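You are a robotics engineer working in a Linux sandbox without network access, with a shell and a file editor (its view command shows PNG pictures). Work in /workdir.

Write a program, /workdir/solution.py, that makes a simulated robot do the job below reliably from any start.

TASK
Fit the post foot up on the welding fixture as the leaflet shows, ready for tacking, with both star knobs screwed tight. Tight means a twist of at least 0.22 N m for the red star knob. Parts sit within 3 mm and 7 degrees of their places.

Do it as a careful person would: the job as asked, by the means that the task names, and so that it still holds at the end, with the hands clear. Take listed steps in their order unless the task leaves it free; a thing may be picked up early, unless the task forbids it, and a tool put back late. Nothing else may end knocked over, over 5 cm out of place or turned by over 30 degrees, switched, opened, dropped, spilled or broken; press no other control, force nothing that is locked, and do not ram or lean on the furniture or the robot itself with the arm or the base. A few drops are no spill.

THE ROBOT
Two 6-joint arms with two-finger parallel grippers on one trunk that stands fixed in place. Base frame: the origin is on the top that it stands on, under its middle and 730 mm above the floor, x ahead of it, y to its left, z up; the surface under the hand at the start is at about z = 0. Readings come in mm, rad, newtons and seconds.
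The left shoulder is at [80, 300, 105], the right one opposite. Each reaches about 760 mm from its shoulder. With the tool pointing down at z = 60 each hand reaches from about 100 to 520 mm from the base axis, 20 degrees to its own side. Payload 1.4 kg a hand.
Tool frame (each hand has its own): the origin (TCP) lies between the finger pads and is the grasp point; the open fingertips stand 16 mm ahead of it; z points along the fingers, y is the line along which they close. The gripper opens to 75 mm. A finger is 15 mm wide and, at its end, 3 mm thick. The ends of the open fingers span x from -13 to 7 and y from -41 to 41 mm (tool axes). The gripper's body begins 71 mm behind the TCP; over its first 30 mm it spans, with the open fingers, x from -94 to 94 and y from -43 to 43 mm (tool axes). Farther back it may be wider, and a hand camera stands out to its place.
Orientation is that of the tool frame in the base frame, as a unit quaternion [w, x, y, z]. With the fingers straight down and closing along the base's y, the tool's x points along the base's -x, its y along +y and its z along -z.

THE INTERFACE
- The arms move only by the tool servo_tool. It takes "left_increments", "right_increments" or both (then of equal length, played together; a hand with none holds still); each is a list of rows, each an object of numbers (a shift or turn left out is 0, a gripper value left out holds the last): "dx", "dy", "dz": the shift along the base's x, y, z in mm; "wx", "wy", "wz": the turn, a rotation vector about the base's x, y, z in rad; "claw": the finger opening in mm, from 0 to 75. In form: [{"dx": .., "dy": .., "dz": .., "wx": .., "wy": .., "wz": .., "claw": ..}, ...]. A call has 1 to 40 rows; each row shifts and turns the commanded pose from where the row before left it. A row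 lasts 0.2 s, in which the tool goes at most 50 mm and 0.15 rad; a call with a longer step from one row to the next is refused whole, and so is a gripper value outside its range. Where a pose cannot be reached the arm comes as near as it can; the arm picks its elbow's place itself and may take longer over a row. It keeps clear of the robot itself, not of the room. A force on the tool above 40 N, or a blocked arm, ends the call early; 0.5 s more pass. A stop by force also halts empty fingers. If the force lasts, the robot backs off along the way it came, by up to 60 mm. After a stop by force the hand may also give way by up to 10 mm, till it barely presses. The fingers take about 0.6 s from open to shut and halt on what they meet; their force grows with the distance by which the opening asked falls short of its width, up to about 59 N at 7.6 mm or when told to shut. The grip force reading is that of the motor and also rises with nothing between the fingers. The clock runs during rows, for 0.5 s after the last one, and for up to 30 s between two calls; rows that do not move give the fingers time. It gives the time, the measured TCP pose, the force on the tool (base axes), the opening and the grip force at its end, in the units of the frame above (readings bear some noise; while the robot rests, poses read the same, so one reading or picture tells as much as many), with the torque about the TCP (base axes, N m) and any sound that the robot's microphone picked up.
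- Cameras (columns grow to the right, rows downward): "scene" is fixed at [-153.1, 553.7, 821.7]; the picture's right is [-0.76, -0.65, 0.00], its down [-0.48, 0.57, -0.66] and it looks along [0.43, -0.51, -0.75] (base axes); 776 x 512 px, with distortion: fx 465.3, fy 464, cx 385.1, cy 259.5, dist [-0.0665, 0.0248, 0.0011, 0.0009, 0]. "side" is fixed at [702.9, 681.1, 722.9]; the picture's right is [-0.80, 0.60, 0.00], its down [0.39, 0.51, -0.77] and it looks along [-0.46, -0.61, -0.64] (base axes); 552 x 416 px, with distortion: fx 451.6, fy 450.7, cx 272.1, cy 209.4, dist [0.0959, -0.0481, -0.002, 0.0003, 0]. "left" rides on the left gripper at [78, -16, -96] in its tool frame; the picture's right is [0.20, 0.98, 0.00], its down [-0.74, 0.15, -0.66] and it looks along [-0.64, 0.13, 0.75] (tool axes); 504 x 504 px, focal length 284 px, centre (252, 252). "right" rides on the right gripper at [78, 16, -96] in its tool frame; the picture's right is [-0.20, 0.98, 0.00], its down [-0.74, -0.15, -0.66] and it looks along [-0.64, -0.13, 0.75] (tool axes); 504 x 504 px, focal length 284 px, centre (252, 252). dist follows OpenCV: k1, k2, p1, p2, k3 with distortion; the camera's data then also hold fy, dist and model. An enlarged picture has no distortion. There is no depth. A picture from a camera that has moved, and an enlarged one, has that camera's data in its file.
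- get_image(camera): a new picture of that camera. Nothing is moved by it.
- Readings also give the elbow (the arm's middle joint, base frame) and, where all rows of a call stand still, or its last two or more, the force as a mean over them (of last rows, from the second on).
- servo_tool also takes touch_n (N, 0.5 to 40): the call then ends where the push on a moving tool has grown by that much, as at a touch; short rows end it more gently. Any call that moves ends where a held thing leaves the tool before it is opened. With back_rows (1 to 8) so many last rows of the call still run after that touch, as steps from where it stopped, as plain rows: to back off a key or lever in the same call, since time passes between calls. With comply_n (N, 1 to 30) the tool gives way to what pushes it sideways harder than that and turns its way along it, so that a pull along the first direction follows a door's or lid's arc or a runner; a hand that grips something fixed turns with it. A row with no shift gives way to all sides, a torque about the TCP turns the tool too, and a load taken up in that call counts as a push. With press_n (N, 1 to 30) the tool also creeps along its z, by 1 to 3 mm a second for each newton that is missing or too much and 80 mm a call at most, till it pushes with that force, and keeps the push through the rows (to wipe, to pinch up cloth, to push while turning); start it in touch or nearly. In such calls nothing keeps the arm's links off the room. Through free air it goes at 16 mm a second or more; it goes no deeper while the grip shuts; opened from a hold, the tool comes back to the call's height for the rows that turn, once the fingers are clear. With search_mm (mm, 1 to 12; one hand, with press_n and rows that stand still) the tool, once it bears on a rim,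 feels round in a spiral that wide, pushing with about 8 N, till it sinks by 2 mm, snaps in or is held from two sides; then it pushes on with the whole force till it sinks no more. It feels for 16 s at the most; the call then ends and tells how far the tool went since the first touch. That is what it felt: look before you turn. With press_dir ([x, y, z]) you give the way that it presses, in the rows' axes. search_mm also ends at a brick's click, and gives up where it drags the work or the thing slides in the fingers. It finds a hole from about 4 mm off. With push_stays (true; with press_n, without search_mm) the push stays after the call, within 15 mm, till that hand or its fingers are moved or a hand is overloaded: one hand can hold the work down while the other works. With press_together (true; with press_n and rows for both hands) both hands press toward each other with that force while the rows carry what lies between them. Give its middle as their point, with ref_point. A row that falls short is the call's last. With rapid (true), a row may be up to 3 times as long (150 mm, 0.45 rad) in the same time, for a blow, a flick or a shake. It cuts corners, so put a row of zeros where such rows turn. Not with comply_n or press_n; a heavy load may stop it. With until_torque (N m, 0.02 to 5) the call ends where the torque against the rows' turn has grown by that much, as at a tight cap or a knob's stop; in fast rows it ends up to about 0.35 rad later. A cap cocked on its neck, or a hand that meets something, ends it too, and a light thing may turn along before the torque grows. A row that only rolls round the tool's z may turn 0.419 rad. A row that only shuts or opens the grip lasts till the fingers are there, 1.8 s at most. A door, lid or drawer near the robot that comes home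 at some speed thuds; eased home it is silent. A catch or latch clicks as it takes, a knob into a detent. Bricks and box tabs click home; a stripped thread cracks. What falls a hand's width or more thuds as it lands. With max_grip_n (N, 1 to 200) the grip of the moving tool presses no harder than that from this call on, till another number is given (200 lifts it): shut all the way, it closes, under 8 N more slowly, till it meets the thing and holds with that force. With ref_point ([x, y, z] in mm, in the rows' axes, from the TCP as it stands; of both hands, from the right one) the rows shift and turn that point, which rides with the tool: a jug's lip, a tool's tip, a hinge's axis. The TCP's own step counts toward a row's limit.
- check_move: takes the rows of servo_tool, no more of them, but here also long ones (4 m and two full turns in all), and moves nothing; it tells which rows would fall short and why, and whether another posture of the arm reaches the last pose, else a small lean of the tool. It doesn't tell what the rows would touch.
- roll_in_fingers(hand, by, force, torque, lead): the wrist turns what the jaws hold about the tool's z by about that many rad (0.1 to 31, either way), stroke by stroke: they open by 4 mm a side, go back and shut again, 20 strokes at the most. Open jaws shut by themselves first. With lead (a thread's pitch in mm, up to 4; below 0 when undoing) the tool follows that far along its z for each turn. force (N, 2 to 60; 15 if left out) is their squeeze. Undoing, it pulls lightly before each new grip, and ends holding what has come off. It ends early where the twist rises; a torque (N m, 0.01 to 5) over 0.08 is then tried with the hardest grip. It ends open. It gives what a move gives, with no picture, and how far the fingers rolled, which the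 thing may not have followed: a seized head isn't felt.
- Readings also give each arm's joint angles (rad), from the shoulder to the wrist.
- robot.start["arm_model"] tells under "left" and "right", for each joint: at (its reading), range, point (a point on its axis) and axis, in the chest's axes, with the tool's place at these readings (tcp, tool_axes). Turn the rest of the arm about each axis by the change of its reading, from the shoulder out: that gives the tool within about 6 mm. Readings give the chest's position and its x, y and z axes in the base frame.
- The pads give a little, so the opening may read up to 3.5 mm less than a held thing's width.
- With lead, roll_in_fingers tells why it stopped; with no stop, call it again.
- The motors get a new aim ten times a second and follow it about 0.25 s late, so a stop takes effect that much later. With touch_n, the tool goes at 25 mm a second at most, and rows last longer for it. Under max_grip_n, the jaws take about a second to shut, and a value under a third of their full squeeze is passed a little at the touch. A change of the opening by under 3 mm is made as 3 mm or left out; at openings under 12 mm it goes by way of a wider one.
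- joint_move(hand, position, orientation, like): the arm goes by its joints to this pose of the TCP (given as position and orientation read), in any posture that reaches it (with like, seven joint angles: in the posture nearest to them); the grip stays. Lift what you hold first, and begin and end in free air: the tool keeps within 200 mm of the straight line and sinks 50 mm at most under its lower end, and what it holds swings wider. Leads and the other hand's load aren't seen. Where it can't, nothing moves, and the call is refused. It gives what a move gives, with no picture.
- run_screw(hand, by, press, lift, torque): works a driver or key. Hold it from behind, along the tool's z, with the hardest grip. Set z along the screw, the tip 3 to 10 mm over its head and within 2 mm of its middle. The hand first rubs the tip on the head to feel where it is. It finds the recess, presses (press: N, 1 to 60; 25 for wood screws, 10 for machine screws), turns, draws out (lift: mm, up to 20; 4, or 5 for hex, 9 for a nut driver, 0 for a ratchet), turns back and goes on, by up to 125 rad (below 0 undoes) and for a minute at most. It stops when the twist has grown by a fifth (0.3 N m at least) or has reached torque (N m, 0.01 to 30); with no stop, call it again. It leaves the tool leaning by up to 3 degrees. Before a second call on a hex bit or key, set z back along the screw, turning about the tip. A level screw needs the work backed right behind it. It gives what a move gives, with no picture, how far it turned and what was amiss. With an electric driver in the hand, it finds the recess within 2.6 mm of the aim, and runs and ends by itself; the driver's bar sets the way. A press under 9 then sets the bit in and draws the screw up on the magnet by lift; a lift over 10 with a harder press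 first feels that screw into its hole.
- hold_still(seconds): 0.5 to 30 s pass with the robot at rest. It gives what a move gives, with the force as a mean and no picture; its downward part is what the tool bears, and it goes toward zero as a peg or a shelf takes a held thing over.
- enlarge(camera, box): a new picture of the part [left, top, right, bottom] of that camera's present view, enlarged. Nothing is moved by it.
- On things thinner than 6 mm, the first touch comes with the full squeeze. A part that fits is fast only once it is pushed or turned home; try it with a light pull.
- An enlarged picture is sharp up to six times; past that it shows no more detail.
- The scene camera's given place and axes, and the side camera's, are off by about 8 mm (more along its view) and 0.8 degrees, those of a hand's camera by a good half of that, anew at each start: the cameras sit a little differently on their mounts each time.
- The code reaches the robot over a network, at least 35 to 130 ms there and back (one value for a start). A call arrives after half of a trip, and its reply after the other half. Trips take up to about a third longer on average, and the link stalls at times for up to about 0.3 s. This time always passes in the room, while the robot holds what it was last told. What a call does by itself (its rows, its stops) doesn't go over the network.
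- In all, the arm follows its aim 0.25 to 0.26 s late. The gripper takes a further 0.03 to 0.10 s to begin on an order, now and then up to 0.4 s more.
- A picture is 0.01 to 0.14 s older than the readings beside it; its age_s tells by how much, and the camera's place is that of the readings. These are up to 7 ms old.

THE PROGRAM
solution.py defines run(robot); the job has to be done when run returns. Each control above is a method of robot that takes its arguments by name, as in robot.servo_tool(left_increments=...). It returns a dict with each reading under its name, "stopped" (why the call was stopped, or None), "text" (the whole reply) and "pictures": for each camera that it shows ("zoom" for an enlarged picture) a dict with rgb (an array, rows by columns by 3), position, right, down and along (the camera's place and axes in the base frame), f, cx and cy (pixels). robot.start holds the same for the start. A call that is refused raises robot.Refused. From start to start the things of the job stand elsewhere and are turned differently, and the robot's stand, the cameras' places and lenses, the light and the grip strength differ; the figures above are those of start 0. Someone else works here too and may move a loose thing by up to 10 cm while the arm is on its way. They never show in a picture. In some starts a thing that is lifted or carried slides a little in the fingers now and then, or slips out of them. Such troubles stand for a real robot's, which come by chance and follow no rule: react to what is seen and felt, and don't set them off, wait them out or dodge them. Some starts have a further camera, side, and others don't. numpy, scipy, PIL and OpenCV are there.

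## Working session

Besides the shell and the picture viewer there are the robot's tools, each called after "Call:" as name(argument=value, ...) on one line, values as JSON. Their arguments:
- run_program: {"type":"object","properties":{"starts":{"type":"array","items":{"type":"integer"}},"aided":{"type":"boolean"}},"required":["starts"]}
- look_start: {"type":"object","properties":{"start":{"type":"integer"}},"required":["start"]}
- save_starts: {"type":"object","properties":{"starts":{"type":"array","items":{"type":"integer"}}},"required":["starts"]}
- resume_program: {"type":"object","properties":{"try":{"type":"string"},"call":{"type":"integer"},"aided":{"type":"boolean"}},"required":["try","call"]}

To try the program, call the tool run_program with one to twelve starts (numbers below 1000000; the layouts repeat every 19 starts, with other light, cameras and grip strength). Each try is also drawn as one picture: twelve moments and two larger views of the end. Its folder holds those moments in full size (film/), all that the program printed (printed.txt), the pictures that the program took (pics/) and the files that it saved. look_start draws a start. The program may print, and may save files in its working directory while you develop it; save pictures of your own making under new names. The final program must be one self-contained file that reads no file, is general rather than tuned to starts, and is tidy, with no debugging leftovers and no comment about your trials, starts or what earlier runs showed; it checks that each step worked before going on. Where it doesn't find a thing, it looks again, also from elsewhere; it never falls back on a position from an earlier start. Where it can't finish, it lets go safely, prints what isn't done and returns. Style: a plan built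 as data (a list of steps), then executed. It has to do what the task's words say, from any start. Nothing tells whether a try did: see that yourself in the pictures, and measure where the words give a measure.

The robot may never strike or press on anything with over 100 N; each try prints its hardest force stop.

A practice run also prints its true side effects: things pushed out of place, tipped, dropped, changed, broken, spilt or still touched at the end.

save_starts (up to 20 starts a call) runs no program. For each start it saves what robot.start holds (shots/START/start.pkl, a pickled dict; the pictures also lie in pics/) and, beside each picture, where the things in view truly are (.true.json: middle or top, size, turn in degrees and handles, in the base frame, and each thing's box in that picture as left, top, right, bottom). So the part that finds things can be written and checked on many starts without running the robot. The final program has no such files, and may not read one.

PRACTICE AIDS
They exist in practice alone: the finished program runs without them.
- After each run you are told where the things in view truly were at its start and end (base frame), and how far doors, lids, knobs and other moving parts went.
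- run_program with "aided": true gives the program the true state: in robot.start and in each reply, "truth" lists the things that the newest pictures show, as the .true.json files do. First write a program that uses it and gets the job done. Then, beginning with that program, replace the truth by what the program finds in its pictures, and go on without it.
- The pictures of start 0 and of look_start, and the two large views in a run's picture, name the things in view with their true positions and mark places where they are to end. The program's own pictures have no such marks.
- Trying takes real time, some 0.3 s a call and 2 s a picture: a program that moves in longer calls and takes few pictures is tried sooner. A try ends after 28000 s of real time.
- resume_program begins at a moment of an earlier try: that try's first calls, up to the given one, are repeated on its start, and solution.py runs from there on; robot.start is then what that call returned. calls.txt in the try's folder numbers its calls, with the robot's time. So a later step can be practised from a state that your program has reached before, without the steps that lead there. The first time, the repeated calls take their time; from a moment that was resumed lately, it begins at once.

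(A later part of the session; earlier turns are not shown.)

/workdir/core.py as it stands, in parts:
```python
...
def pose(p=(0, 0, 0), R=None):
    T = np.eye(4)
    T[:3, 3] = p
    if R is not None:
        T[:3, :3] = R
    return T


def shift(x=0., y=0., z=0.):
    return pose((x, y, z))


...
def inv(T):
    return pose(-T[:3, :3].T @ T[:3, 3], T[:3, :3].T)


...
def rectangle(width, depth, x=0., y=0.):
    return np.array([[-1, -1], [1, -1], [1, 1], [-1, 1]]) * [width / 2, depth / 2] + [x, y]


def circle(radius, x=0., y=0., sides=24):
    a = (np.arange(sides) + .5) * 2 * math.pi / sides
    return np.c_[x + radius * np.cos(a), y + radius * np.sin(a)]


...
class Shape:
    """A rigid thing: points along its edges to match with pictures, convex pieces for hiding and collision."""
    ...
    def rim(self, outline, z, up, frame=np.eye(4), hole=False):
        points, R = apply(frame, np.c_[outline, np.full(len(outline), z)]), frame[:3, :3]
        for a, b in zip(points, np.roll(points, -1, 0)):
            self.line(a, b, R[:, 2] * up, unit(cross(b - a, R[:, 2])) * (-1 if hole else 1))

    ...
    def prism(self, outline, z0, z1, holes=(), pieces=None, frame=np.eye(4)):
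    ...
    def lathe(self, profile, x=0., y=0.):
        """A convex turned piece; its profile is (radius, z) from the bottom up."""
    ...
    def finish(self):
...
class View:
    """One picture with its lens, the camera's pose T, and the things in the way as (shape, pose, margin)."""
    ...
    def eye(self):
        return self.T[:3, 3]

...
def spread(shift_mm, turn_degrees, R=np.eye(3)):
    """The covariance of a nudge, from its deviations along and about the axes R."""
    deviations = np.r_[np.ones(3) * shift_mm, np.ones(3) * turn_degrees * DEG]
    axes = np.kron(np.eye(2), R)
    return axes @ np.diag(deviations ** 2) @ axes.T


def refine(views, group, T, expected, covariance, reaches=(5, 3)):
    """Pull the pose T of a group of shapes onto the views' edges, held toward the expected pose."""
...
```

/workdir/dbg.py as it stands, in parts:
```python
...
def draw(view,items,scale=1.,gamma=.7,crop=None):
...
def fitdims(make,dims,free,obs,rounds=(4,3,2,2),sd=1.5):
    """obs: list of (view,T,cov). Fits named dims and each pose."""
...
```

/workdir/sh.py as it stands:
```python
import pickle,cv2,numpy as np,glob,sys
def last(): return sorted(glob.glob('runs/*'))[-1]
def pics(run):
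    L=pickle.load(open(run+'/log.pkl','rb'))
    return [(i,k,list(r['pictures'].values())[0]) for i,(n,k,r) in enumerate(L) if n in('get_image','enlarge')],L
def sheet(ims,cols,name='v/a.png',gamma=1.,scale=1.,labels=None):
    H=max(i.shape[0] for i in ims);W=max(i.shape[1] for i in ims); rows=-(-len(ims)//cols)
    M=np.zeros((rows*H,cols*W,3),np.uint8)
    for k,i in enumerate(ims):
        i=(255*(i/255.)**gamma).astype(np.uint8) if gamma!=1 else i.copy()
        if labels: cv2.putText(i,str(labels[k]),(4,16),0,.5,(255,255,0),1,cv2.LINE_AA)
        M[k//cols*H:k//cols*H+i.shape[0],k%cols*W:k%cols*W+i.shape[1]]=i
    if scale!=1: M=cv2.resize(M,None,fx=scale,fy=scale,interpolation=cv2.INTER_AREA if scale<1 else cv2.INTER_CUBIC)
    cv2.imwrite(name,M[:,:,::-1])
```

View /workdir/start0/pics/000_scene.png

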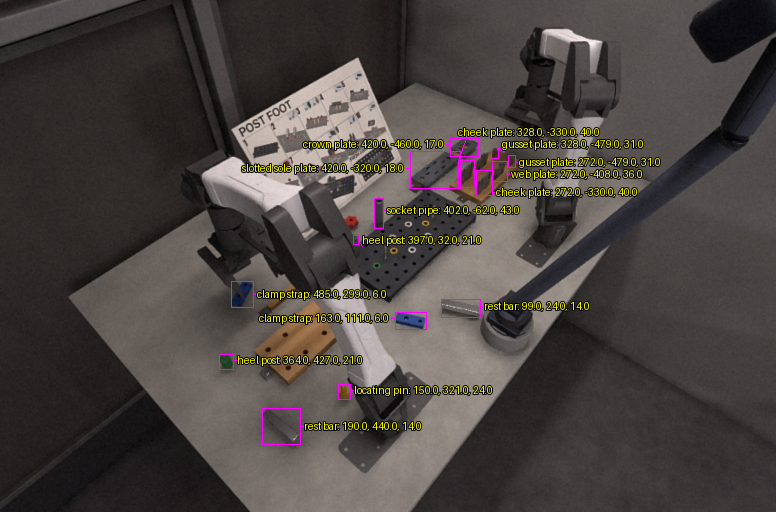

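```bash
cd /workdir; cat shots/0/pics/000_scene.true.json | head -60; ls shots/0 shots/0/pics; cat lib0.py mv0.py x2.py; nproc; free -m; python3 -c "import scipy, cv2, numpy; print(scipy.__version__, cv2.__version__, numpy.__version__)"
```

```text
{"time_s": 0.0, "things": [{"name": "slotted sole plate", "centre": [420.0, -320.0, 18.0], "size": [160.0, 50.0, 8.0], "yaw": -90.0, "tilt": 0, "foot_top_z": [14.0, 22.0], "box": [410, 151, 460, 188]}, {"name": "crown plate", "centre": [420.0, -460.0, 17.0], "size": [70.0, 50.0, 6.0], "yaw": -90.0, "tilt": 0, "foot_top_z": [14.0, 20.0], "box": [450, 138, 478, 156]}, {"name": "socket pipe", "centre": [402.0, -62.0, 43.0], "size": [21.0, 21.0, 85.0], "yaw": -85.0, "tilt": 0, "foot_top_z": [0.0, 85.0], "box": [374, 198, 383, 228]}, {"name": "rest bar", "centre": [190.0, 440.0, 14.0], "size": [16.0, 78.0, 27.0], "yaw": -87.0, "tilt": 0, "foot_top_z": [0.0, 27.0], "box": [262, 408, 300, 444]}, {"name": "locating pin", "centre": [576.0, 173.0, 24.0], "size": [20.0, 20.0, 47.0], "yaw": -176.0, "tilt": 0, "foot_top_z": [0.0, 47.0]}, {"name": "heel post", "centre": [397.0, 32.0, 21.0], "size": [20.0, 20.0, 41.0], "yaw": 91.0, "tilt": 0, "foot_top_z": [0.0, 41.0], "box": [353, 235, 358, 244]}, {"name": "clamp strap", "centre": [485.0, 299.0, 6.0], "size": [60.0, 22.0, 12.0], "yaw": -63.0, "tilt": 0, "foot_top_z": [0.0, 12.0], "box": [231, 281, 253, 307]}, {"name": "gusset plate", "centre": [272.0, -479.0, 31.0], "size": [28.0, 5.0, 39.0], "yaw": -90.0, "tilt": 0, "foot_top_z": [11.0, 50.0], "box": [508, 155, 515, 167]}, {"name": "cheek plate", "centre": [272.0, -330.0, 40.0], "size": [60.0, 5.0, 57.0], "yaw": -90.0, "tilt": 0, "foot_top_z": [11.0, 68.0], "box": [476, 170, 492, 195]}, {"name": "web plate", "centre": [272.0, -408.0, 36.0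], "size": [50.0, 5.0, 59.0], "yaw": -90.0, "tilt": 0, "foot_top_z": [6.0, 65.0], "box": [492, 161, 507, 181]}, {"name": "rest bar", "centre": [99.0, 24.0, 14.0], "size": [16.0, 78.0, 27.0], "yaw": 115.0, "tilt": 0, "foot_top_z": [0.0, 27.0], "box": [441, 299, 480, 317]}, {"name": "locating pin", "centre": [150.0, 321.0, 24.0], "size": [20.0, 20.0, 47.0], "yaw": 100.0, "tilt": 0, "foot_top_z": [0.0, 47.0], "box": [338, 384, 350, 399]}, {"name": "heel post", "centre": [364.0, 427.0, 21.0], "size": [20.0, 20.0, 41.0], "yaw": 104.0, "tilt": 0, "foot_top_z": [0.0, 41.0], "box": [219, 354, 233, 369]}, {"name": "clamp strap", "centre": [163.0, 111.0, 6.0], "size": [60.0, 22.0, 12.0], "yaw": -154.0, "tilt": 0, "foot_top_z": [0.0, 12.0], "box": [395, 312, 426, 329]}, {"name": "gusset plate", "centre": [328.0, -479.0, 31.0], "size": [28.0, 5.0, 39.0], "yaw": -90.0, "tilt": 0, "foot_top_z": [11.0, 50.0], "box": [491, 147, 498, 158]}, {"name": "cheek plate", "centre": [328.0, -330.0, 40.0], "size": [60.0, 5.0, 57.0], "yaw": -90.0, "tilt": 0, "foot_top_z": [11.0, 68.0], "box": [458, 160, 474, 187]}]}shots/0:
pics
start.pkl

shots/0/pics:
000_left.json
000_left.png
000_left.true.json
000_right.json
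000_right.png
000_right.true.json
000_scene.json
000_scene.png
000_scene.true.json
000_side.json
000_side.png
000_side.true.json
import numpy as np, math
from scipy.spatial.transform import Rotation as Rot
def q2R(q): return Rot.from_quat([q[1],q[2],q[3],q[0]]).as_matrix()
def R2q(R):
    q=Rot.from_matrix(R).as_quat(); return [q[3],q[0],q[1],q[2]]
DOWN=np.diag([-1.,1,-1])
def rz(a): return Rot.from_euler('z',a,degrees=True).as_matrix()
def ry(a): return Rot.from_euler('y',a,degrees=True).as_matrix()
def rx(a): return Rot.from_euler('x',a,degrees=True).as_matrix()
class Arm:
    def __init__(s,robot,h):
        s.robot=robot;s.h=h;s.r=robot.start
    @property
    def p(s): return np.array(s.r[s.h+'_position'])
    @property
    def R(s): return q2R(s.r[s.h+'_orientation'])
    def rows(s,p,R,step=35,astep=0.12,claw=None):
        d=np.array(p,float)-s.p; w=Rot.from_matrix(R@s.R.T).as_rotvec()
        n=max(1,math.ceil(np.linalg.norm(d)/step),math.ceil(np.linalg.norm(w)/astep))
        row=dict(dx=d[0]/n,dy=d[1]/n,dz=d[2]/n,wx=w[0]/n,wy=w[1]/n,wz=w[2]/n)
        if claw is not None: row['claw']=claw
        return [dict(row) for i in range(n)]
    def servo(s,rows,**k):
        s.r=s.robot.servo_tool(**{s.h+'_increments':rows},**k); return s.r
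    def go(s,p,R,**k):
        r=s.servo(s.rows(p,R,**k))
        print(s.h,'go',np.round(p,1),'->',s.p,np.round(np.degrees(Rot.from_matrix(R@s.R.T).as_rotvec()),1),r['stopped'],r[s.h+'_contact_force'],list(r['pictures']))
        return r
class Mover:
    def __init__(s,robot,h):
        s.robot=robot;s.h=h;s.K=Kin(robot.start,h);s.q=s.K.at.copy();s.pc,s.Rc=s.K.fk(s.q)
    def solve(s,p,R):
        az=np.arctan2(p[1]-(300 if s.h=='left' else -300),p[0]-60)
        q,e,m=s.K.ik(np.array(p,float),R,np.array([az*(-1 if s.h=='left' else 1),.4,1.3,1.0,1.57,0]))
        if e>1 or m.min()<0: print('unreachable',s.h,p,e,m.round(2))
        return q
    def toq(s,qq,zmin=-10,claw=None,**k):
        n=int(np.abs(qq-s.q).max()/0.07)+1; rows=[]
        for t in np.linspace(0,1,n+1)[1:]:
            p,R=s.K.fk(s.q+(qq-s.q)*t)
            d=p-s.pc;w=Rot.from_matrix(R@s.Rc.T).as_rotvec(); s.pc,s.Rc=p,R
            rows.append(dict(dx=d[0],dy=d[1],dz=d[2],wx=w[0],wy=w[1],wz=w[2]))
        s.q=qq
        rows+=[{} if claw is None else {'claw':claw}]
        while rows:
            s.r=s.robot.servo_tool(**{s.h+'_increments':rows[:40]},**k); rows=rows[40:]
            if s.r['stopped']: print(s.r['stopped'])
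        return s.r
    def go(s,p,R,**k): return s.toq(s.solve(p,R),**k)
    def claw(s,w,**k):
        s.r=s.robot.servo_tool(**{s.h+'_increments':[{'claw':w},{},{}]},**k); return s.r
    def aim(s,P,zoom,corr=None):
        p,R=np.array(s.r[s.h+'_position']),q2R(s.r[s.h+'_orientation'])
        if corr is not None: R=Rot.from_rotvec(np.radians(corr)).as_matrix()@R
        sg=1 if s.h=='left' else -1
        C=R@np.array([[.2*sg,.98,0],[-.74,.15*sg,-.66],[-.64,.13*sg,.75]]).T; t=p+R@[78,-16*sg,-96]
        X=C.T@(np.array(P)-t); u=X[:2]/X[2]*284+252; hw=252/zoom; u=np.clip(u,hw,504-hw)
        return s.robot.enlarge(camera=s.h,box=[int(u[0]-hw),int(u[1]-hw),int(u[0]+hw),int(u[1]+hw)])
def fixed_zoom(robot,cam,P,size):
    c=robot.start['pictures'][cam]; X=np.array([c['right'],c['down'],c['along']])@(np.array(P)-c['position'])
    x=X[:2]/X[2]; x*=1+c['dist'][0]*x@x; u=x*c['f']+[c['cx'],c['cy']]; H,W=c['rgb'].shape[:2]
    hh=size/2*c['f']/X[2]; hw=hh*W/H; u=np.clip(u,[hw,hh],[W-hw,H-hh])
    return robot.enlarge(camera=cam,box=[int(u[0]-hw),int(u[1]-hh),int(u[0]+hw),int(u[1]+hh)])

def run(robot):
    robot=Logger(robot); out=[]
    H=('left','right')
    rd=lambda r,h: pose(r[h+'_position'],from_quaternion(r[h+'_orientation']))
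    C={h:rd(robot.start,h) for h in H}
    def send(tag,qs):
        k={}
        for h in H:
            rows=[]
            for q in qs[h]:
                T=forward(h,q); d=gap(C[h],T); C[h]=T
                rows.append(dict(zip(('dx','dy','dz','wx','wy','wz'),map(float,d))))
            k[h+'_increments']=rows
        r=robot.servo_tool(**k)
        out.append((tag,{h:(qs[h][-1].copy(),joints(h,rd(r,h)),r[h+'_contact_force'],r[h+'_moment'],r[h+'_joint angles']) for h in H}))
        return r
    q0={h:joints(h,C[h]) for h in H}
    q={'left':joints('left',shift(330,150,110)@DOWN),'right':joints('right',shift(300,-200,110)@DOWN)}
    send('go',{h:[q0[h]+(q[h]-q0[h])*t for t in np.linspace(0,1,25)[1:]] for h in H})
    for i in range(3): send('still',{h:[q[h]]*3 for h in H})
    band=np.array([3.7,17,15,10,12,10])/1000
    sg=np.array([1,1,-1,1,1,1])
    for i in range(10):
        send('rep',{h:[q[h]-sg*band*a for a in (0,2,2,2,1,0,-.5,-.8,-1,-1)] for h in H})
    for i in range(12):
        for h in H: q[h]=q[h]+sg*.001
        send('shift',{h:[q[h]-sg*band*a for a in (0,2,2,2,1,0,-.5,-.8,-1,-1)] for h in H})
    for i in range(10):
        send('dith',{h:[q[h]+sg*band*a for a in (1,2,2,0,-1.6,-1.6,1.3,1.3,-1.1,-1.1,1,1,0)] for h in H})
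    for i in range(10):
        send('dith2',{h:[q[h]+sg*band*a*(-1)**k for k,a in enumerate(np.linspace(1.6,0,14))] for h in H})
    for i in range(8):
        send('zero',{h:[q[h]]*10 for h in H})
    for j in (1,0,4):
      for i in range(20):
        for h in H: q[h]=q[h]+np.eye(6)[j]*[.001,.002,.002,.002,.002,.002][j]+(i==0)*np.eye(6)[j]*band*.7
        send('one%d'%j,{h:[q[h]] for h in H})
        if j==1 and i>7:
            c=robot.get_image(camera='right')['pictures']['right']; out[-1][1]['cam']=c['position']
    pickle.dump(out,open('out.pkl','wb'))
2
               total        used        free      shared  buff/cache   available
Mem:            3984         293        3706          13         203        3691
Swap:              0           0           0
1.16.1 4.12.0 2.3.5
```

```bash
cd /workdir; python3 -c "
from sh import *
P,L=pics('runs/009_start0')
sheet([p[2]['rgb'] for p in P[10:20]],4,'v/a.png',gamma=.7,scale=.8,labels=range(10,20))
sheet([p[2]['rgb'] for p in P[20:34]],4,'v/b.png',gamma=.6,scale=.8,labels=range(20,34))
print([p[2]['rgb'].shape for p in P][8:14], [p[2]['f'] for p in P])
"
```

```text
[(417, 552, 3), (504, 504, 3), (504, 504, 3), (504, 504, 3), (504, 504, 3), (504, 504, 3)] [1444.8, 283.9, 1444.8, 283.9, 1444.8, 283.9, 1444.8, 283.9, 1444.8, 283.9, 851.7, 851.7, 851.7, 851.7, 851.7, 851.7, 851.7, 851.7, 851.7, 851.7, 624.8, 624.8, 622.1, 567.8, 567.8, 567.8, 567.8, 567.8, 567.8, 708.3, 708.3, 397.4, 397.4, 708.3]
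```

View /workdir/v/a.png

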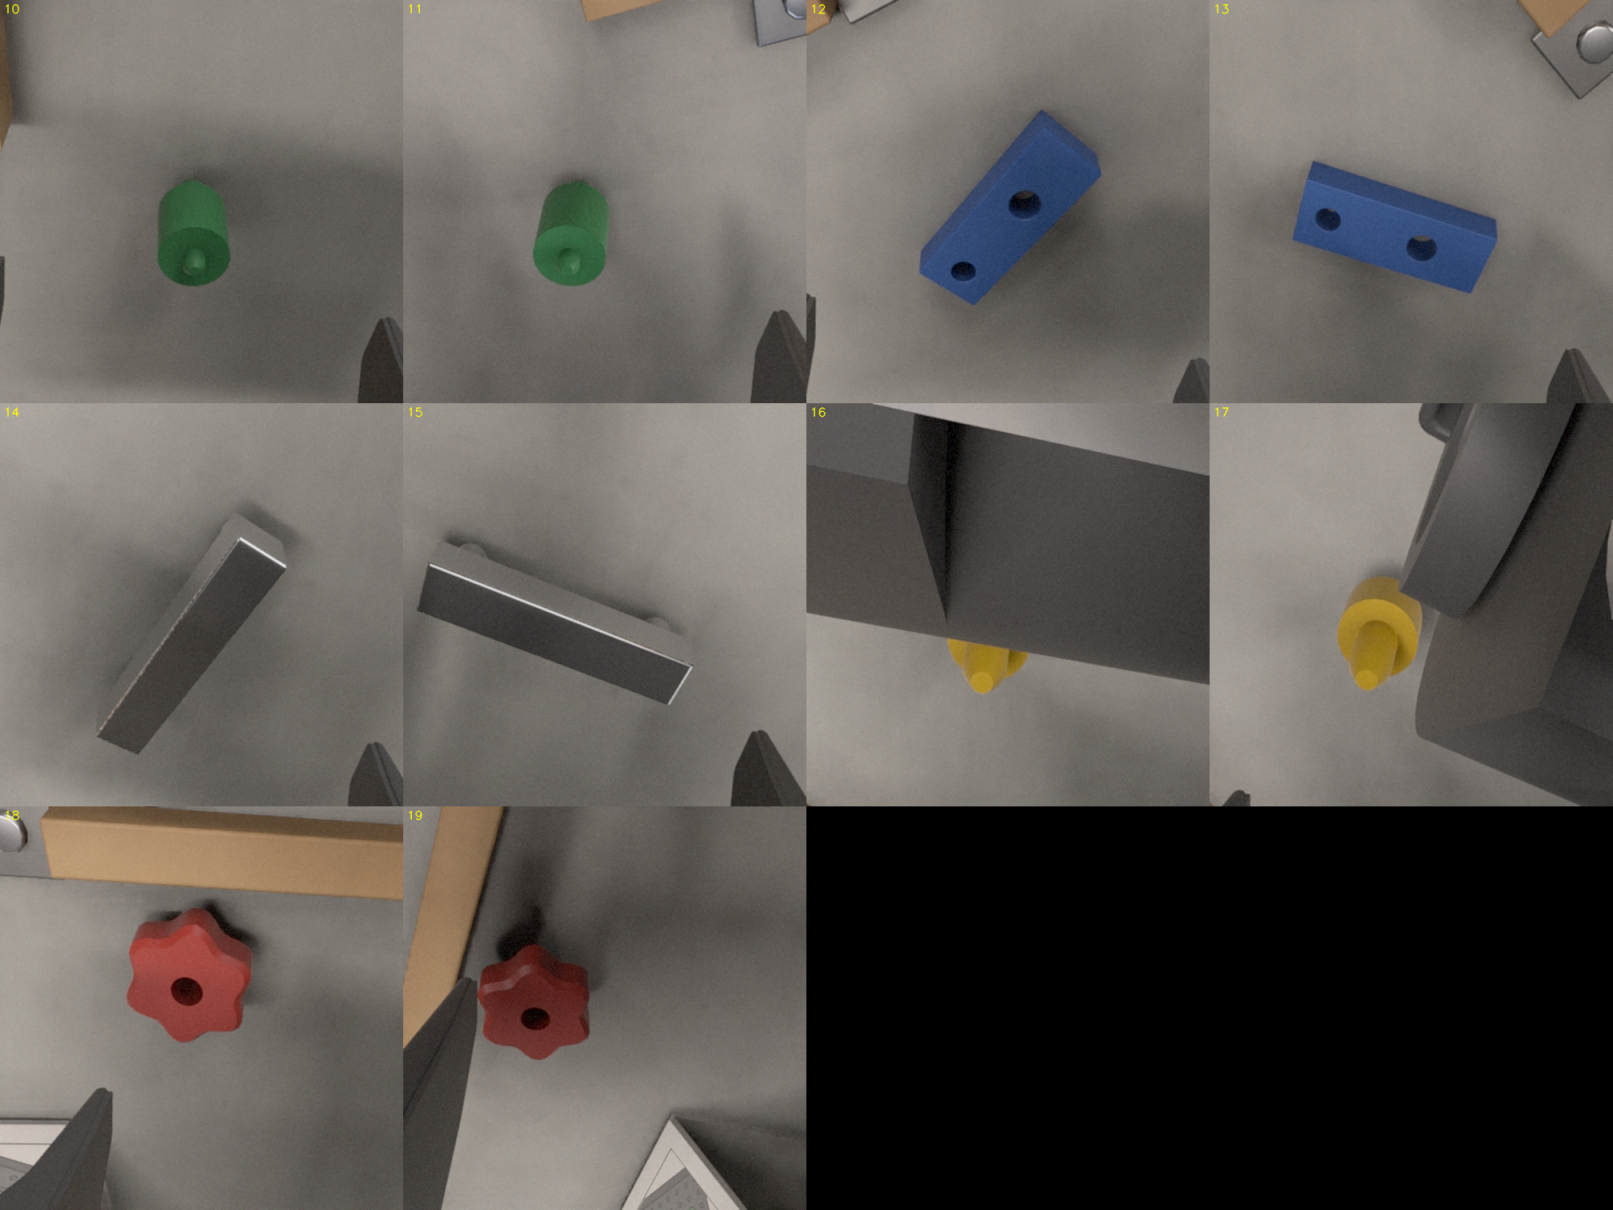

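View /workdir/v/b.png

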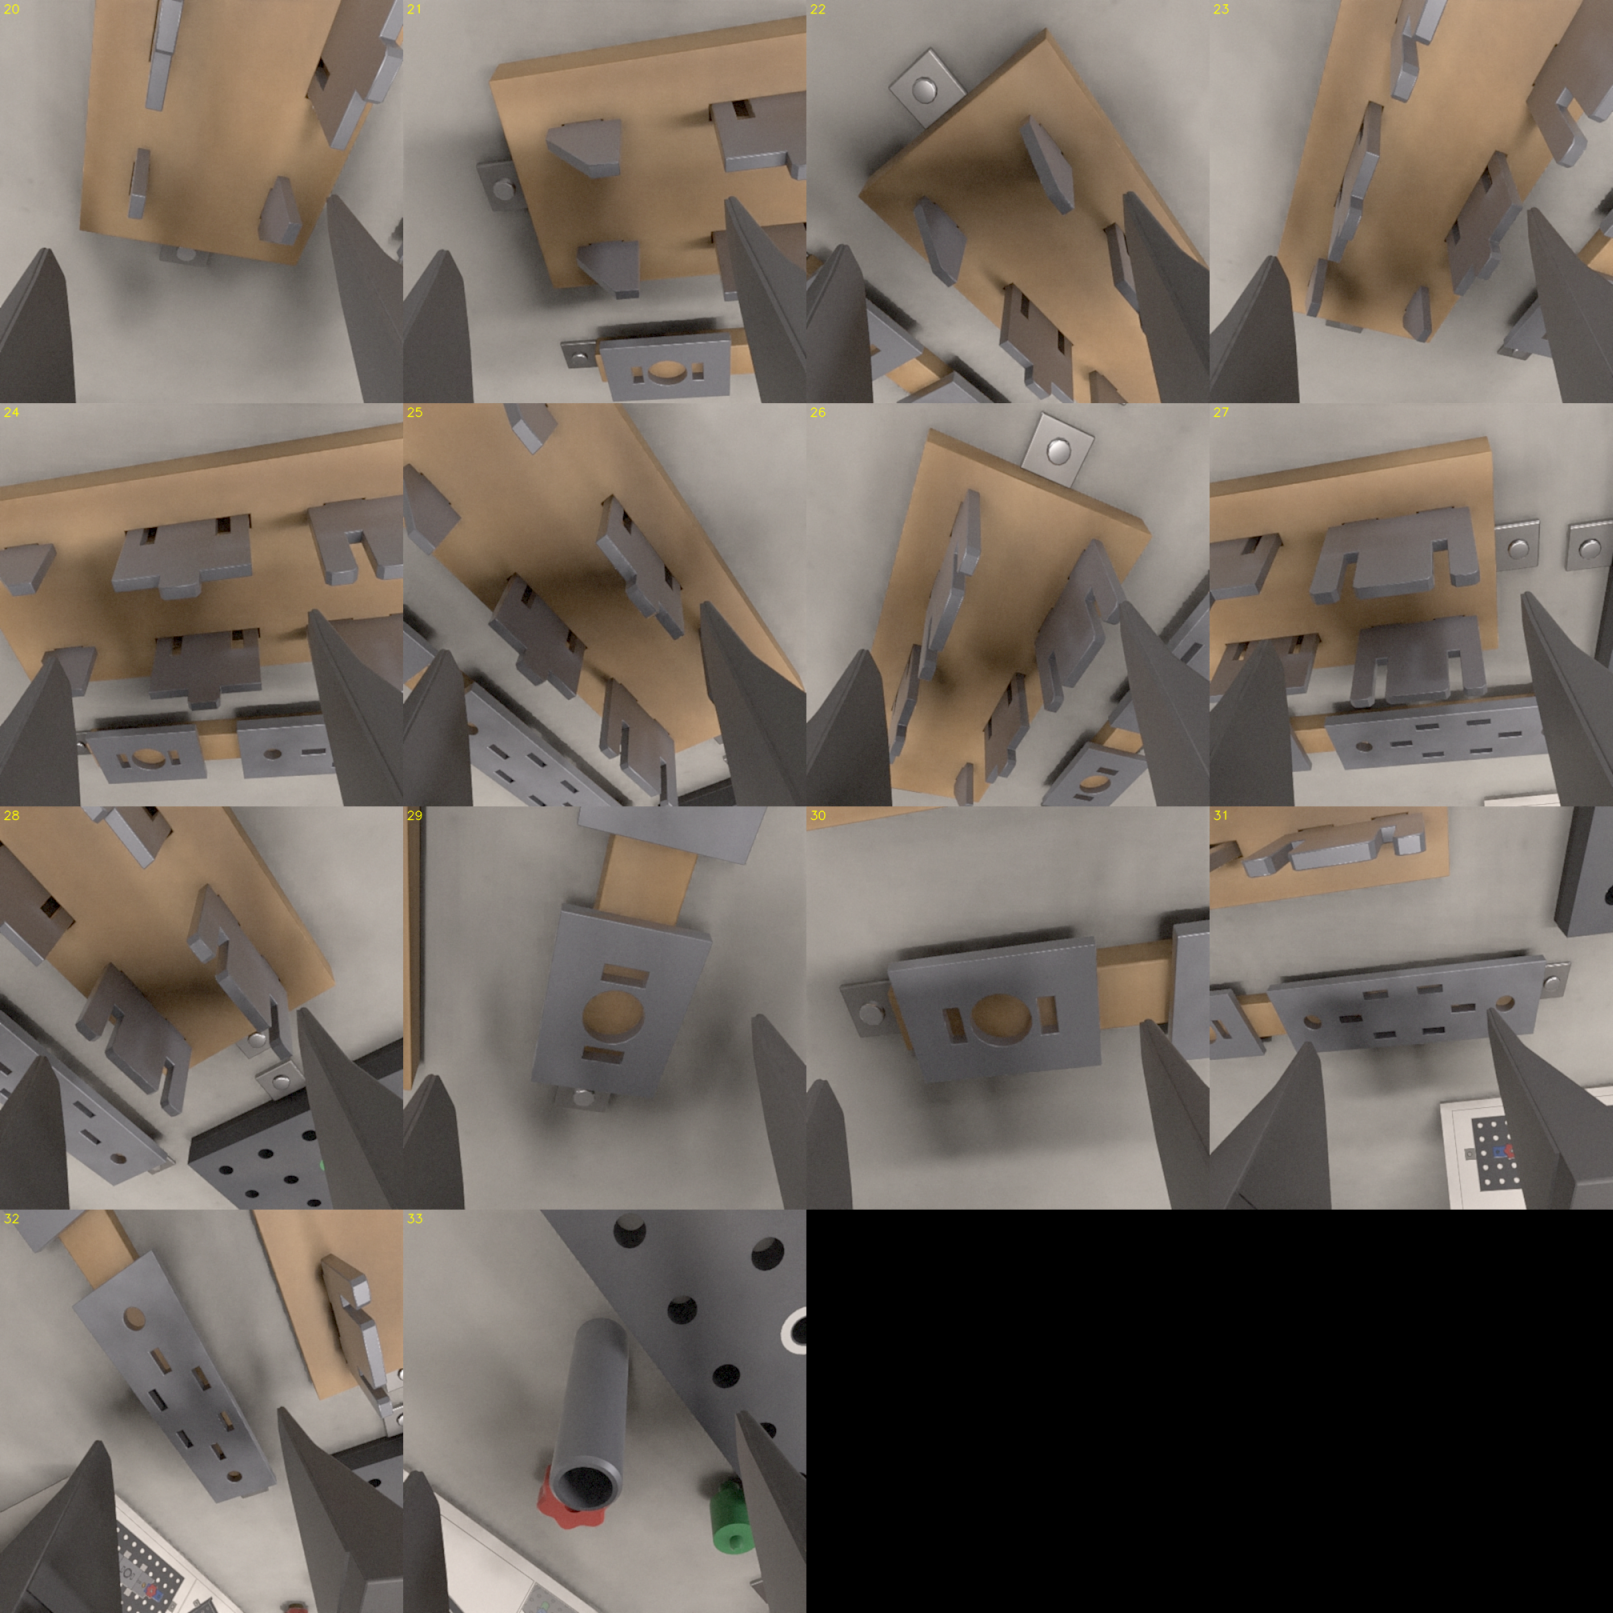

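```bash
cd /workdir; cat > m2.py <<'EOF'
from dbg import *
def fixture(W=156,L=336,t=16,rh=4.6,ro=8.6,rs=4.,hs=48,ct=1.):
    s=Shape(2.)
    s.prism(rectangle(W,L),-t,0)
    for i in range(-2,3):
        for j in range(-5,6):
            if i==0 and abs(j)==3: s.lathe([(rs,0),(rs,hs-2),(rs-ct,hs)],0,j*30); continue
            s.rim(circle(rh/.985,i*30,j*30,14),0,1,hole=True)
            if (abs(i),abs(j)) in((0,2),(0,4),(1,1)): s.rim(circle(ro/.995,i*30,j*30,24),0,1,hole=True)
    return s.finish()
if __name__=='__main__':
    sh=fixture();obs=[]
    for run in ('runs/007_start0','runs/007_start19'):
      P,L=pics(run); D=pickle.load(open(run+'/pnp.pkl','rb'))
      out=[]
      for (i,k,p),d in zip(P,D):
        v=View(p); best=None
        for dx,dy in itertools.product((0,30,-30),(0,30,-30)):
            v.T=pose(d['t']+[dx,dy,0],d['R'])
            f=refine([v],[(sh,np.eye(4))],shift(300,-60,20),shift(300,-60,20),spread(3,1.5))
            if best is None or f.share>best[0].share: best=(f,v.T,dx,dy)
        f,v.T,dx,dy=best
        Tc=inv(f.T)@v.T
        out.append(dict(cam=k['camera'],told=v.told,Tc=Tc,share=f.share,length=f.length))
        print(i,k['camera'],dx,dy,round(f.share,2),int(f.length),(v.told@inv(Tc))[:3,3].round(0),end=' | ')
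      pickle.dump(out,open(run+'/fix.pkl','wb'))
EOF
python3 m2.py
```

```text
3 right 0 0 0.77 2473 [306. -67.  24.] | 5 right 0 0 0.83 2575 [304. -70.  21.] | 7 right 0 0 0.77 2637 [301. -69.  21.] | 9 right 0 0 0.83 2658 [297. -70.  19.] | 11 right 0 0 0.87 2679 [294. -68.  21.] | 13 right 0 0 0.85 2906 [295. -68.  22.] | 15 right 0 0 0.83 2835 [294. -69.  21.] | 17 right 0 0 0.84 3304 [299. -66.  24.] | 19 right 0 0 0.86 3425 [299. -68.  23.] | 21 right 0 0 0.83 3020 [295. -70.  18.] | 23 right 0 0 0.84 2449 [295. -71.  16.] | 25 right 0 0 0.8 2751 [303. -72.  21.] | 27 right 0 0 0.81 2749 [301. -64.  27.] | 29 right 0 0 0.78 2746 [294. -68.  20.] | 31 right 0 0 0.62 1946 [289. -69.  24.] | 33 right 0 0 0.69 2182 [289. -68.  23.] | 35 right 0 0 0.61 2107 [291. -64.  26.] | 37 right 0 30 0.84 2670 [299. -72.  22.] | 39 right 0 0 0.85 2449 [301. -69.  20.] | 41 right 0 0 0.68 2528 [308. -71.  24.] | 43 right 0 0 0.86 2637 [305. -71.  21.] | 45 right 0 0 0.8 2428 [305. -68.  23.] | 47 right 0 0 0.85 2043 [298. -70.  21.] | 49 right 0 0 0.89 2099 [301. -69.  20.] | 51 right 0 0 0.83 2325 [307. -69.  21.] | 53 right 0 0 0.68 2081 [314. -69.  24.] | 55 right 0 0 0.78 2619 [310. -64.  23.] | 57 right 0 0 0.88 2500 [301. -64.  20.] | 59 right 0 0 0.84 2253 [304. -65.  21.] | 61 right 0 0 0.88 2344 [300. -73.  19.] | 65 left 0 0 0.7 2126 [308. -65.  31.] | 67 left 0 0 0.8 2269 [293. -57.  25.] | 69 left 0 0 0.73 2626 [307. -57.  27.] | 71 left 0 0 0.76 2172 [312. -54.  28.] | 73 left 0 0 0.83 2549 [301. -54.  25.] | 75 left 0 0 0.63 2154 [314. -61.  29.] | 77 left 0 0 0.74 2345 [308. -61.  29.] | 79 left 0 0 0.79 2596 [303. -56.  27.] | 81 left 0 0 0.84 2285 [297. -60.  27.] | 83 left 0 0 0.84 2324 [301. -55.  24.] | 85 left 0 0 0.78 2513 [310. -58.  29.] | 87 left 0 0 0.73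 2256 [306. -59.  28.] | 89 left 0 0 0.85 2308 [298. -52.  23.] | 91 left 0 0 0.8 2636 [303. -54.  25.] | 93 left 0 0 0.79 2620 [305. -56.  26.] | 95 left 0 0 0.77 2336 [304. -59.  27.] | 97 left 0 0 0.67 1964 [307. -62.  28.] | 99 left 0 0 0.83 2493 [293. -57.  29.] | 101 left 0 0 0.84 2424 [297. -58.  26.] | 103 left 0 0 0.83 2464 [295. -53.  26.] | 105 left 0 0 0.8 2732 [300. -57.  28.] | 107 left 0 0 0.79 2765 [297. -57.  28.] | 109 left -30 0 0.76 2956 [307. -54.  28.] | 111 left 0 0 0.73 2840 [308. -56.  29.] | 113 left 0 0 0.72 2488 [311. -55.  25.] | 115 left 0 0 0.82 2615 [313. -59.  27.] | 117 left 0 0 0.68 2056 [312. -56.  28.] | 119 left -30 0 0.88 2339 [315. -60.  28.] | 121 left 0 0 0.72 2640 [300. -51.  27.] | 123 left 0 0 0.66 2677 [302. -54.  27.] | 3 right 0 0 0.81 2592 [304. -63.  19.] | 5 right 0 0 0.86 2642 [302. -67.  16.] | 7 right 0 0 0.83 2836 [300. -65.  17.] | 9 right 0 0 0.86 2775 [296. -66.  15.] | 11 right 0 0 0.87 2677 [293. -63.  17.] | 13 right 0 0 0.86 2950 [295. -63.  18.] | 15 right 0 0 0.83 2892 [293. -64.  17.] | 17 right 0 0 0.82 3213 [299. -62.  20.] | 19 right 0 0 0.86 3421 [298. -64.  18.] | 21 right 0 0 0.88 3190 [296. -67.  13.] | 23 right 0 0 0.87 2532 [296. -67.  11.] | 25 right 0 0 0.86 2883 [304. -70.  16.] | 27 right 0 0 0.79 2638 [304. -59.  24.] | 29 right 0 0 0.78 2721 [297. -66.  15.] | 31 right 0 0 0.59 1836 [289. -65.  18.] | 33 right 0 0 0.71 2253 [289. -64.  17.] | 35 right 0 0 0.63 2134 [292. -59.  21.] | 37 right 0 0 0.83 2613 [298. -71.  16.] | 39 right 0 0 0.85 2381 [300. -68.  14.] | 41 right 0 0 0.68 2475 [309. -70.  17.] | 43 right 0 0 0.88 2643 [303. -71.  15.] | 45 right 0 0 0.82 2448 [304. -67.  18.] | 47 right 0 0 0.83 1979 [295. -68.  16.] | 49 right 0 0 0.88 2039 [299. -69.  15.] | 51 right 0 0 0.83 2293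 [304. -70.  16.] | 53 right 0 0 0.69 2068 [313. -72.  18.] | 55 right 0 0 0.77 2558 [309. -65.  17.] | 57 right 0 0 0.85 2339 [301. -65.  14.] | 59 right 0 0 0.83 2166 [303. -65.  15.] | 61 right -30 30 0.86 2242 [299. -76.  15.] | 65 left 0 0 0.78 2364 [308. -69.  27.] | 67 left 0 0 0.83 2346 [293. -60.  22.] | 69 left 0 0 0.76 2747 [307. -59.  24.] | 71 left 0 0 0.8 2275 [312. -56.  24.] | 73 left 0 0 0.89 2777 [301. -57.  21.] | 75 left 0 0 0.65 2213 [314. -62.  24.] | 77 left 0 0 0.79 2417 [307. -64.  25.] | 79 left 0 0 0.84 2767 [301. -60.  24.] | 81 left 0 0 0.86 2350 [296. -63.  23.] | 83 left 0 0 0.88 2412 [301. -57.  21.] | 85 left 0 0 0.81 2572 [311. -58.  24.] | 87 left 0 0 0.8 2406 [306. -60.  24.] | 89 left 0 0 0.89 2415 [299. -53.  19.] | 91 left 0 0 0.85 2763 [303. -55.  21.] | 93 left 0 0 0.84 2748 [304. -57.  22.] | 95 left 0 0 0.84 2506 [303. -62.  24.] | 97 left 0 0 0.73 2161 [306. -63.  23.] | 99 left 0 0 0.87 2568 [291. -59.  24.] | 101 left 0 0 0.87 2460 [298. -60.  21.] | 103 left 0 0 0.86 2547 [296. -56.  23.] | 105 left 0 0 0.86 3025 [301. -60.  25.] | 107 left 0 0 0.86 3074 [298. -60.  25.] | 109 left -30 0 0.84 3231 [309. -56.  24.] | 111 left 0 0 0.85 3256 [310. -58.  25.] | 113 left -30 0 0.78 2653 [313. -57.  21.] | 115 left -30 0 0.91 2847 [314. -61.  24.] | 117 left 0 0 0.75 2265 [313. -59.  24.] | 119 left -30 30 0.92 2395 [317. -60.  24.] | 121 left 0 0 0.76 2782 [302. -53.  23.] | 123 left -30 0 0.74 2901 [304. -56.  23.] | 
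```

```bash
cd /workdir; cat > m3.py <<'EOF'
from m2 import *
obs=[]
for run in ('runs/007_start0','runs/007_start19'):
    P,L=pics(run); D=pickle.load(open(run+'/fix.pkl','rb'))
    for (i,k,p),d in list(zip(P,D))[::3]:
        if d['share']<.78: continue
        v=View(p); v.T=d['Tc']; obs.append((v,np.eye(4),spread(5,3)))
d0=dict(W=156,L=336,t=16,rh=4.6,ro=8.6,rs=4.,hs=48,ct=1.)
dims,Ts=fitdims(fixture,d0,['W','L','t','rh','ro','rs','hs'],obs,rounds=(3,3,2,2,2),sd=5)
sheet([draw(obs[i][0],[(fixture(**dims),Ts[i])],1.8) for i in (0,len(obs)-3)],2)
EOF
python3 m3.py
```

```text
W=155.91(0.05) L=335.92(0.12) t=16.45(0.12) rh=4.73(0.01) ro=8.70(0.02) rs=3.95(0.04) hs=42.45(0.14)
```

View /workdir/v/a.png

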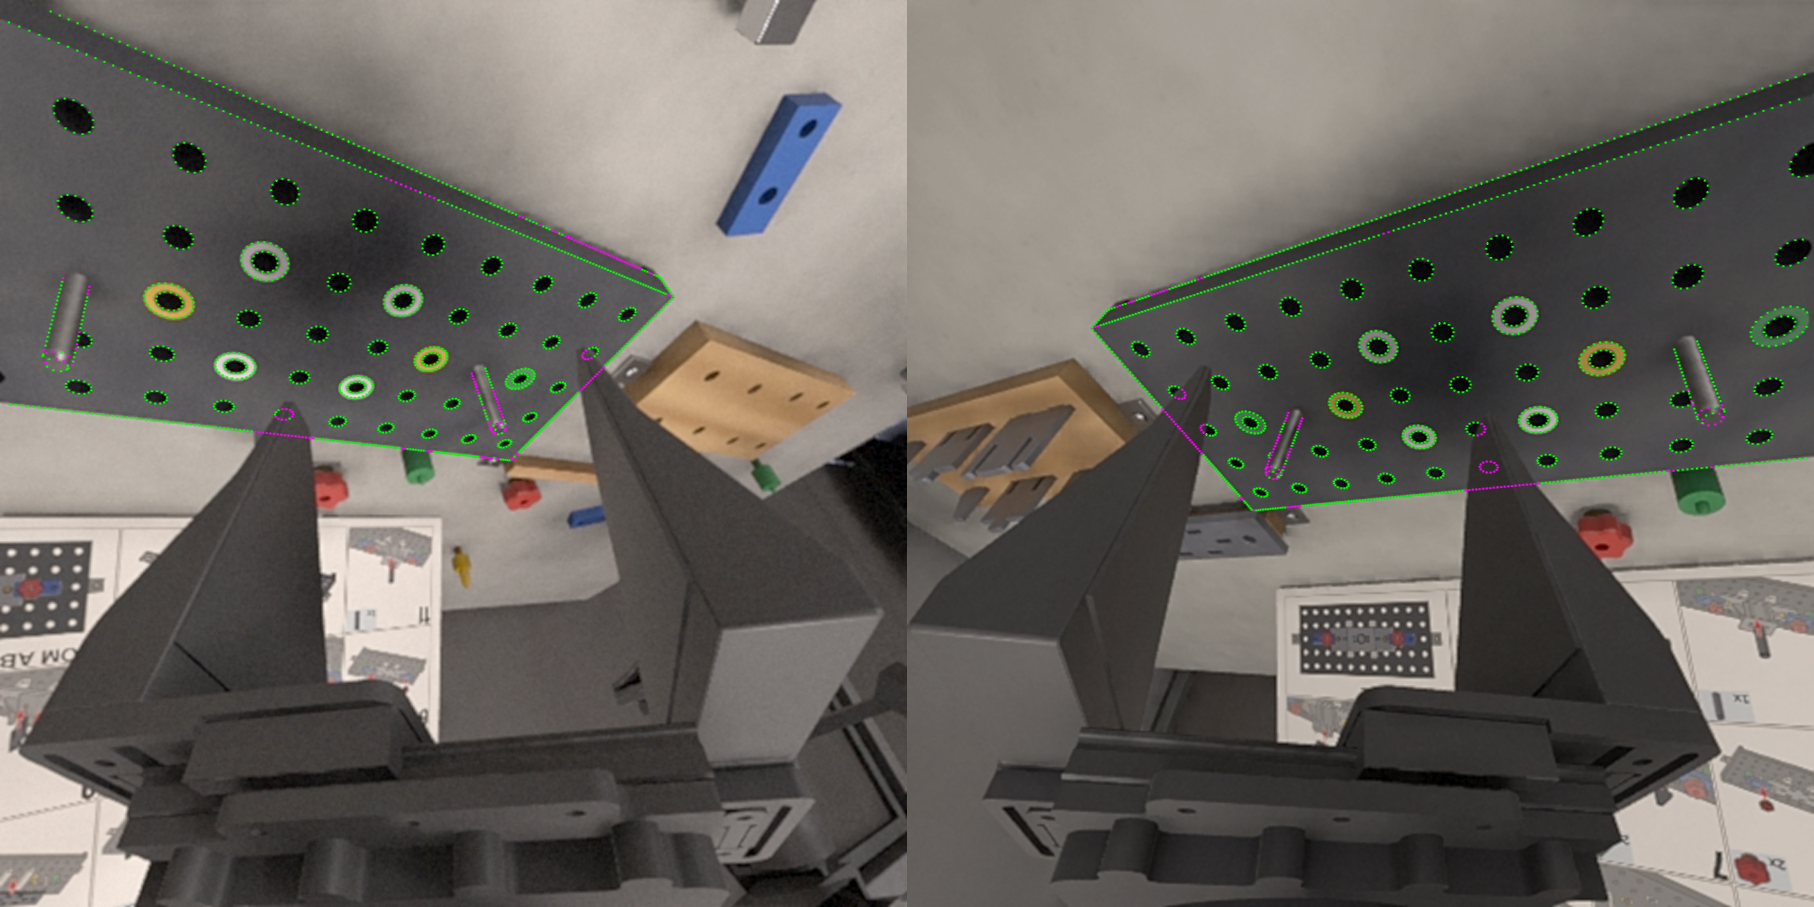

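```bash
cd /workdir; python3 -c "
from sh import *
P,L=pics('runs/009_start0')
im=lambda i,x,y,s: cv2.resize(P[i][2]['rgb'][y:y+s,x:x+s],(640,640),interpolation=cv2.INTER_CUBIC)
sheet([im(21,150,110,160),im(24,120,110,220),im(27,100,100,260),im(10,170,210,160),im(17,120,210,160),im(18,140,110,200)],3,'v/a.png',gamma=.6)
"
```

```text
(no output)
```

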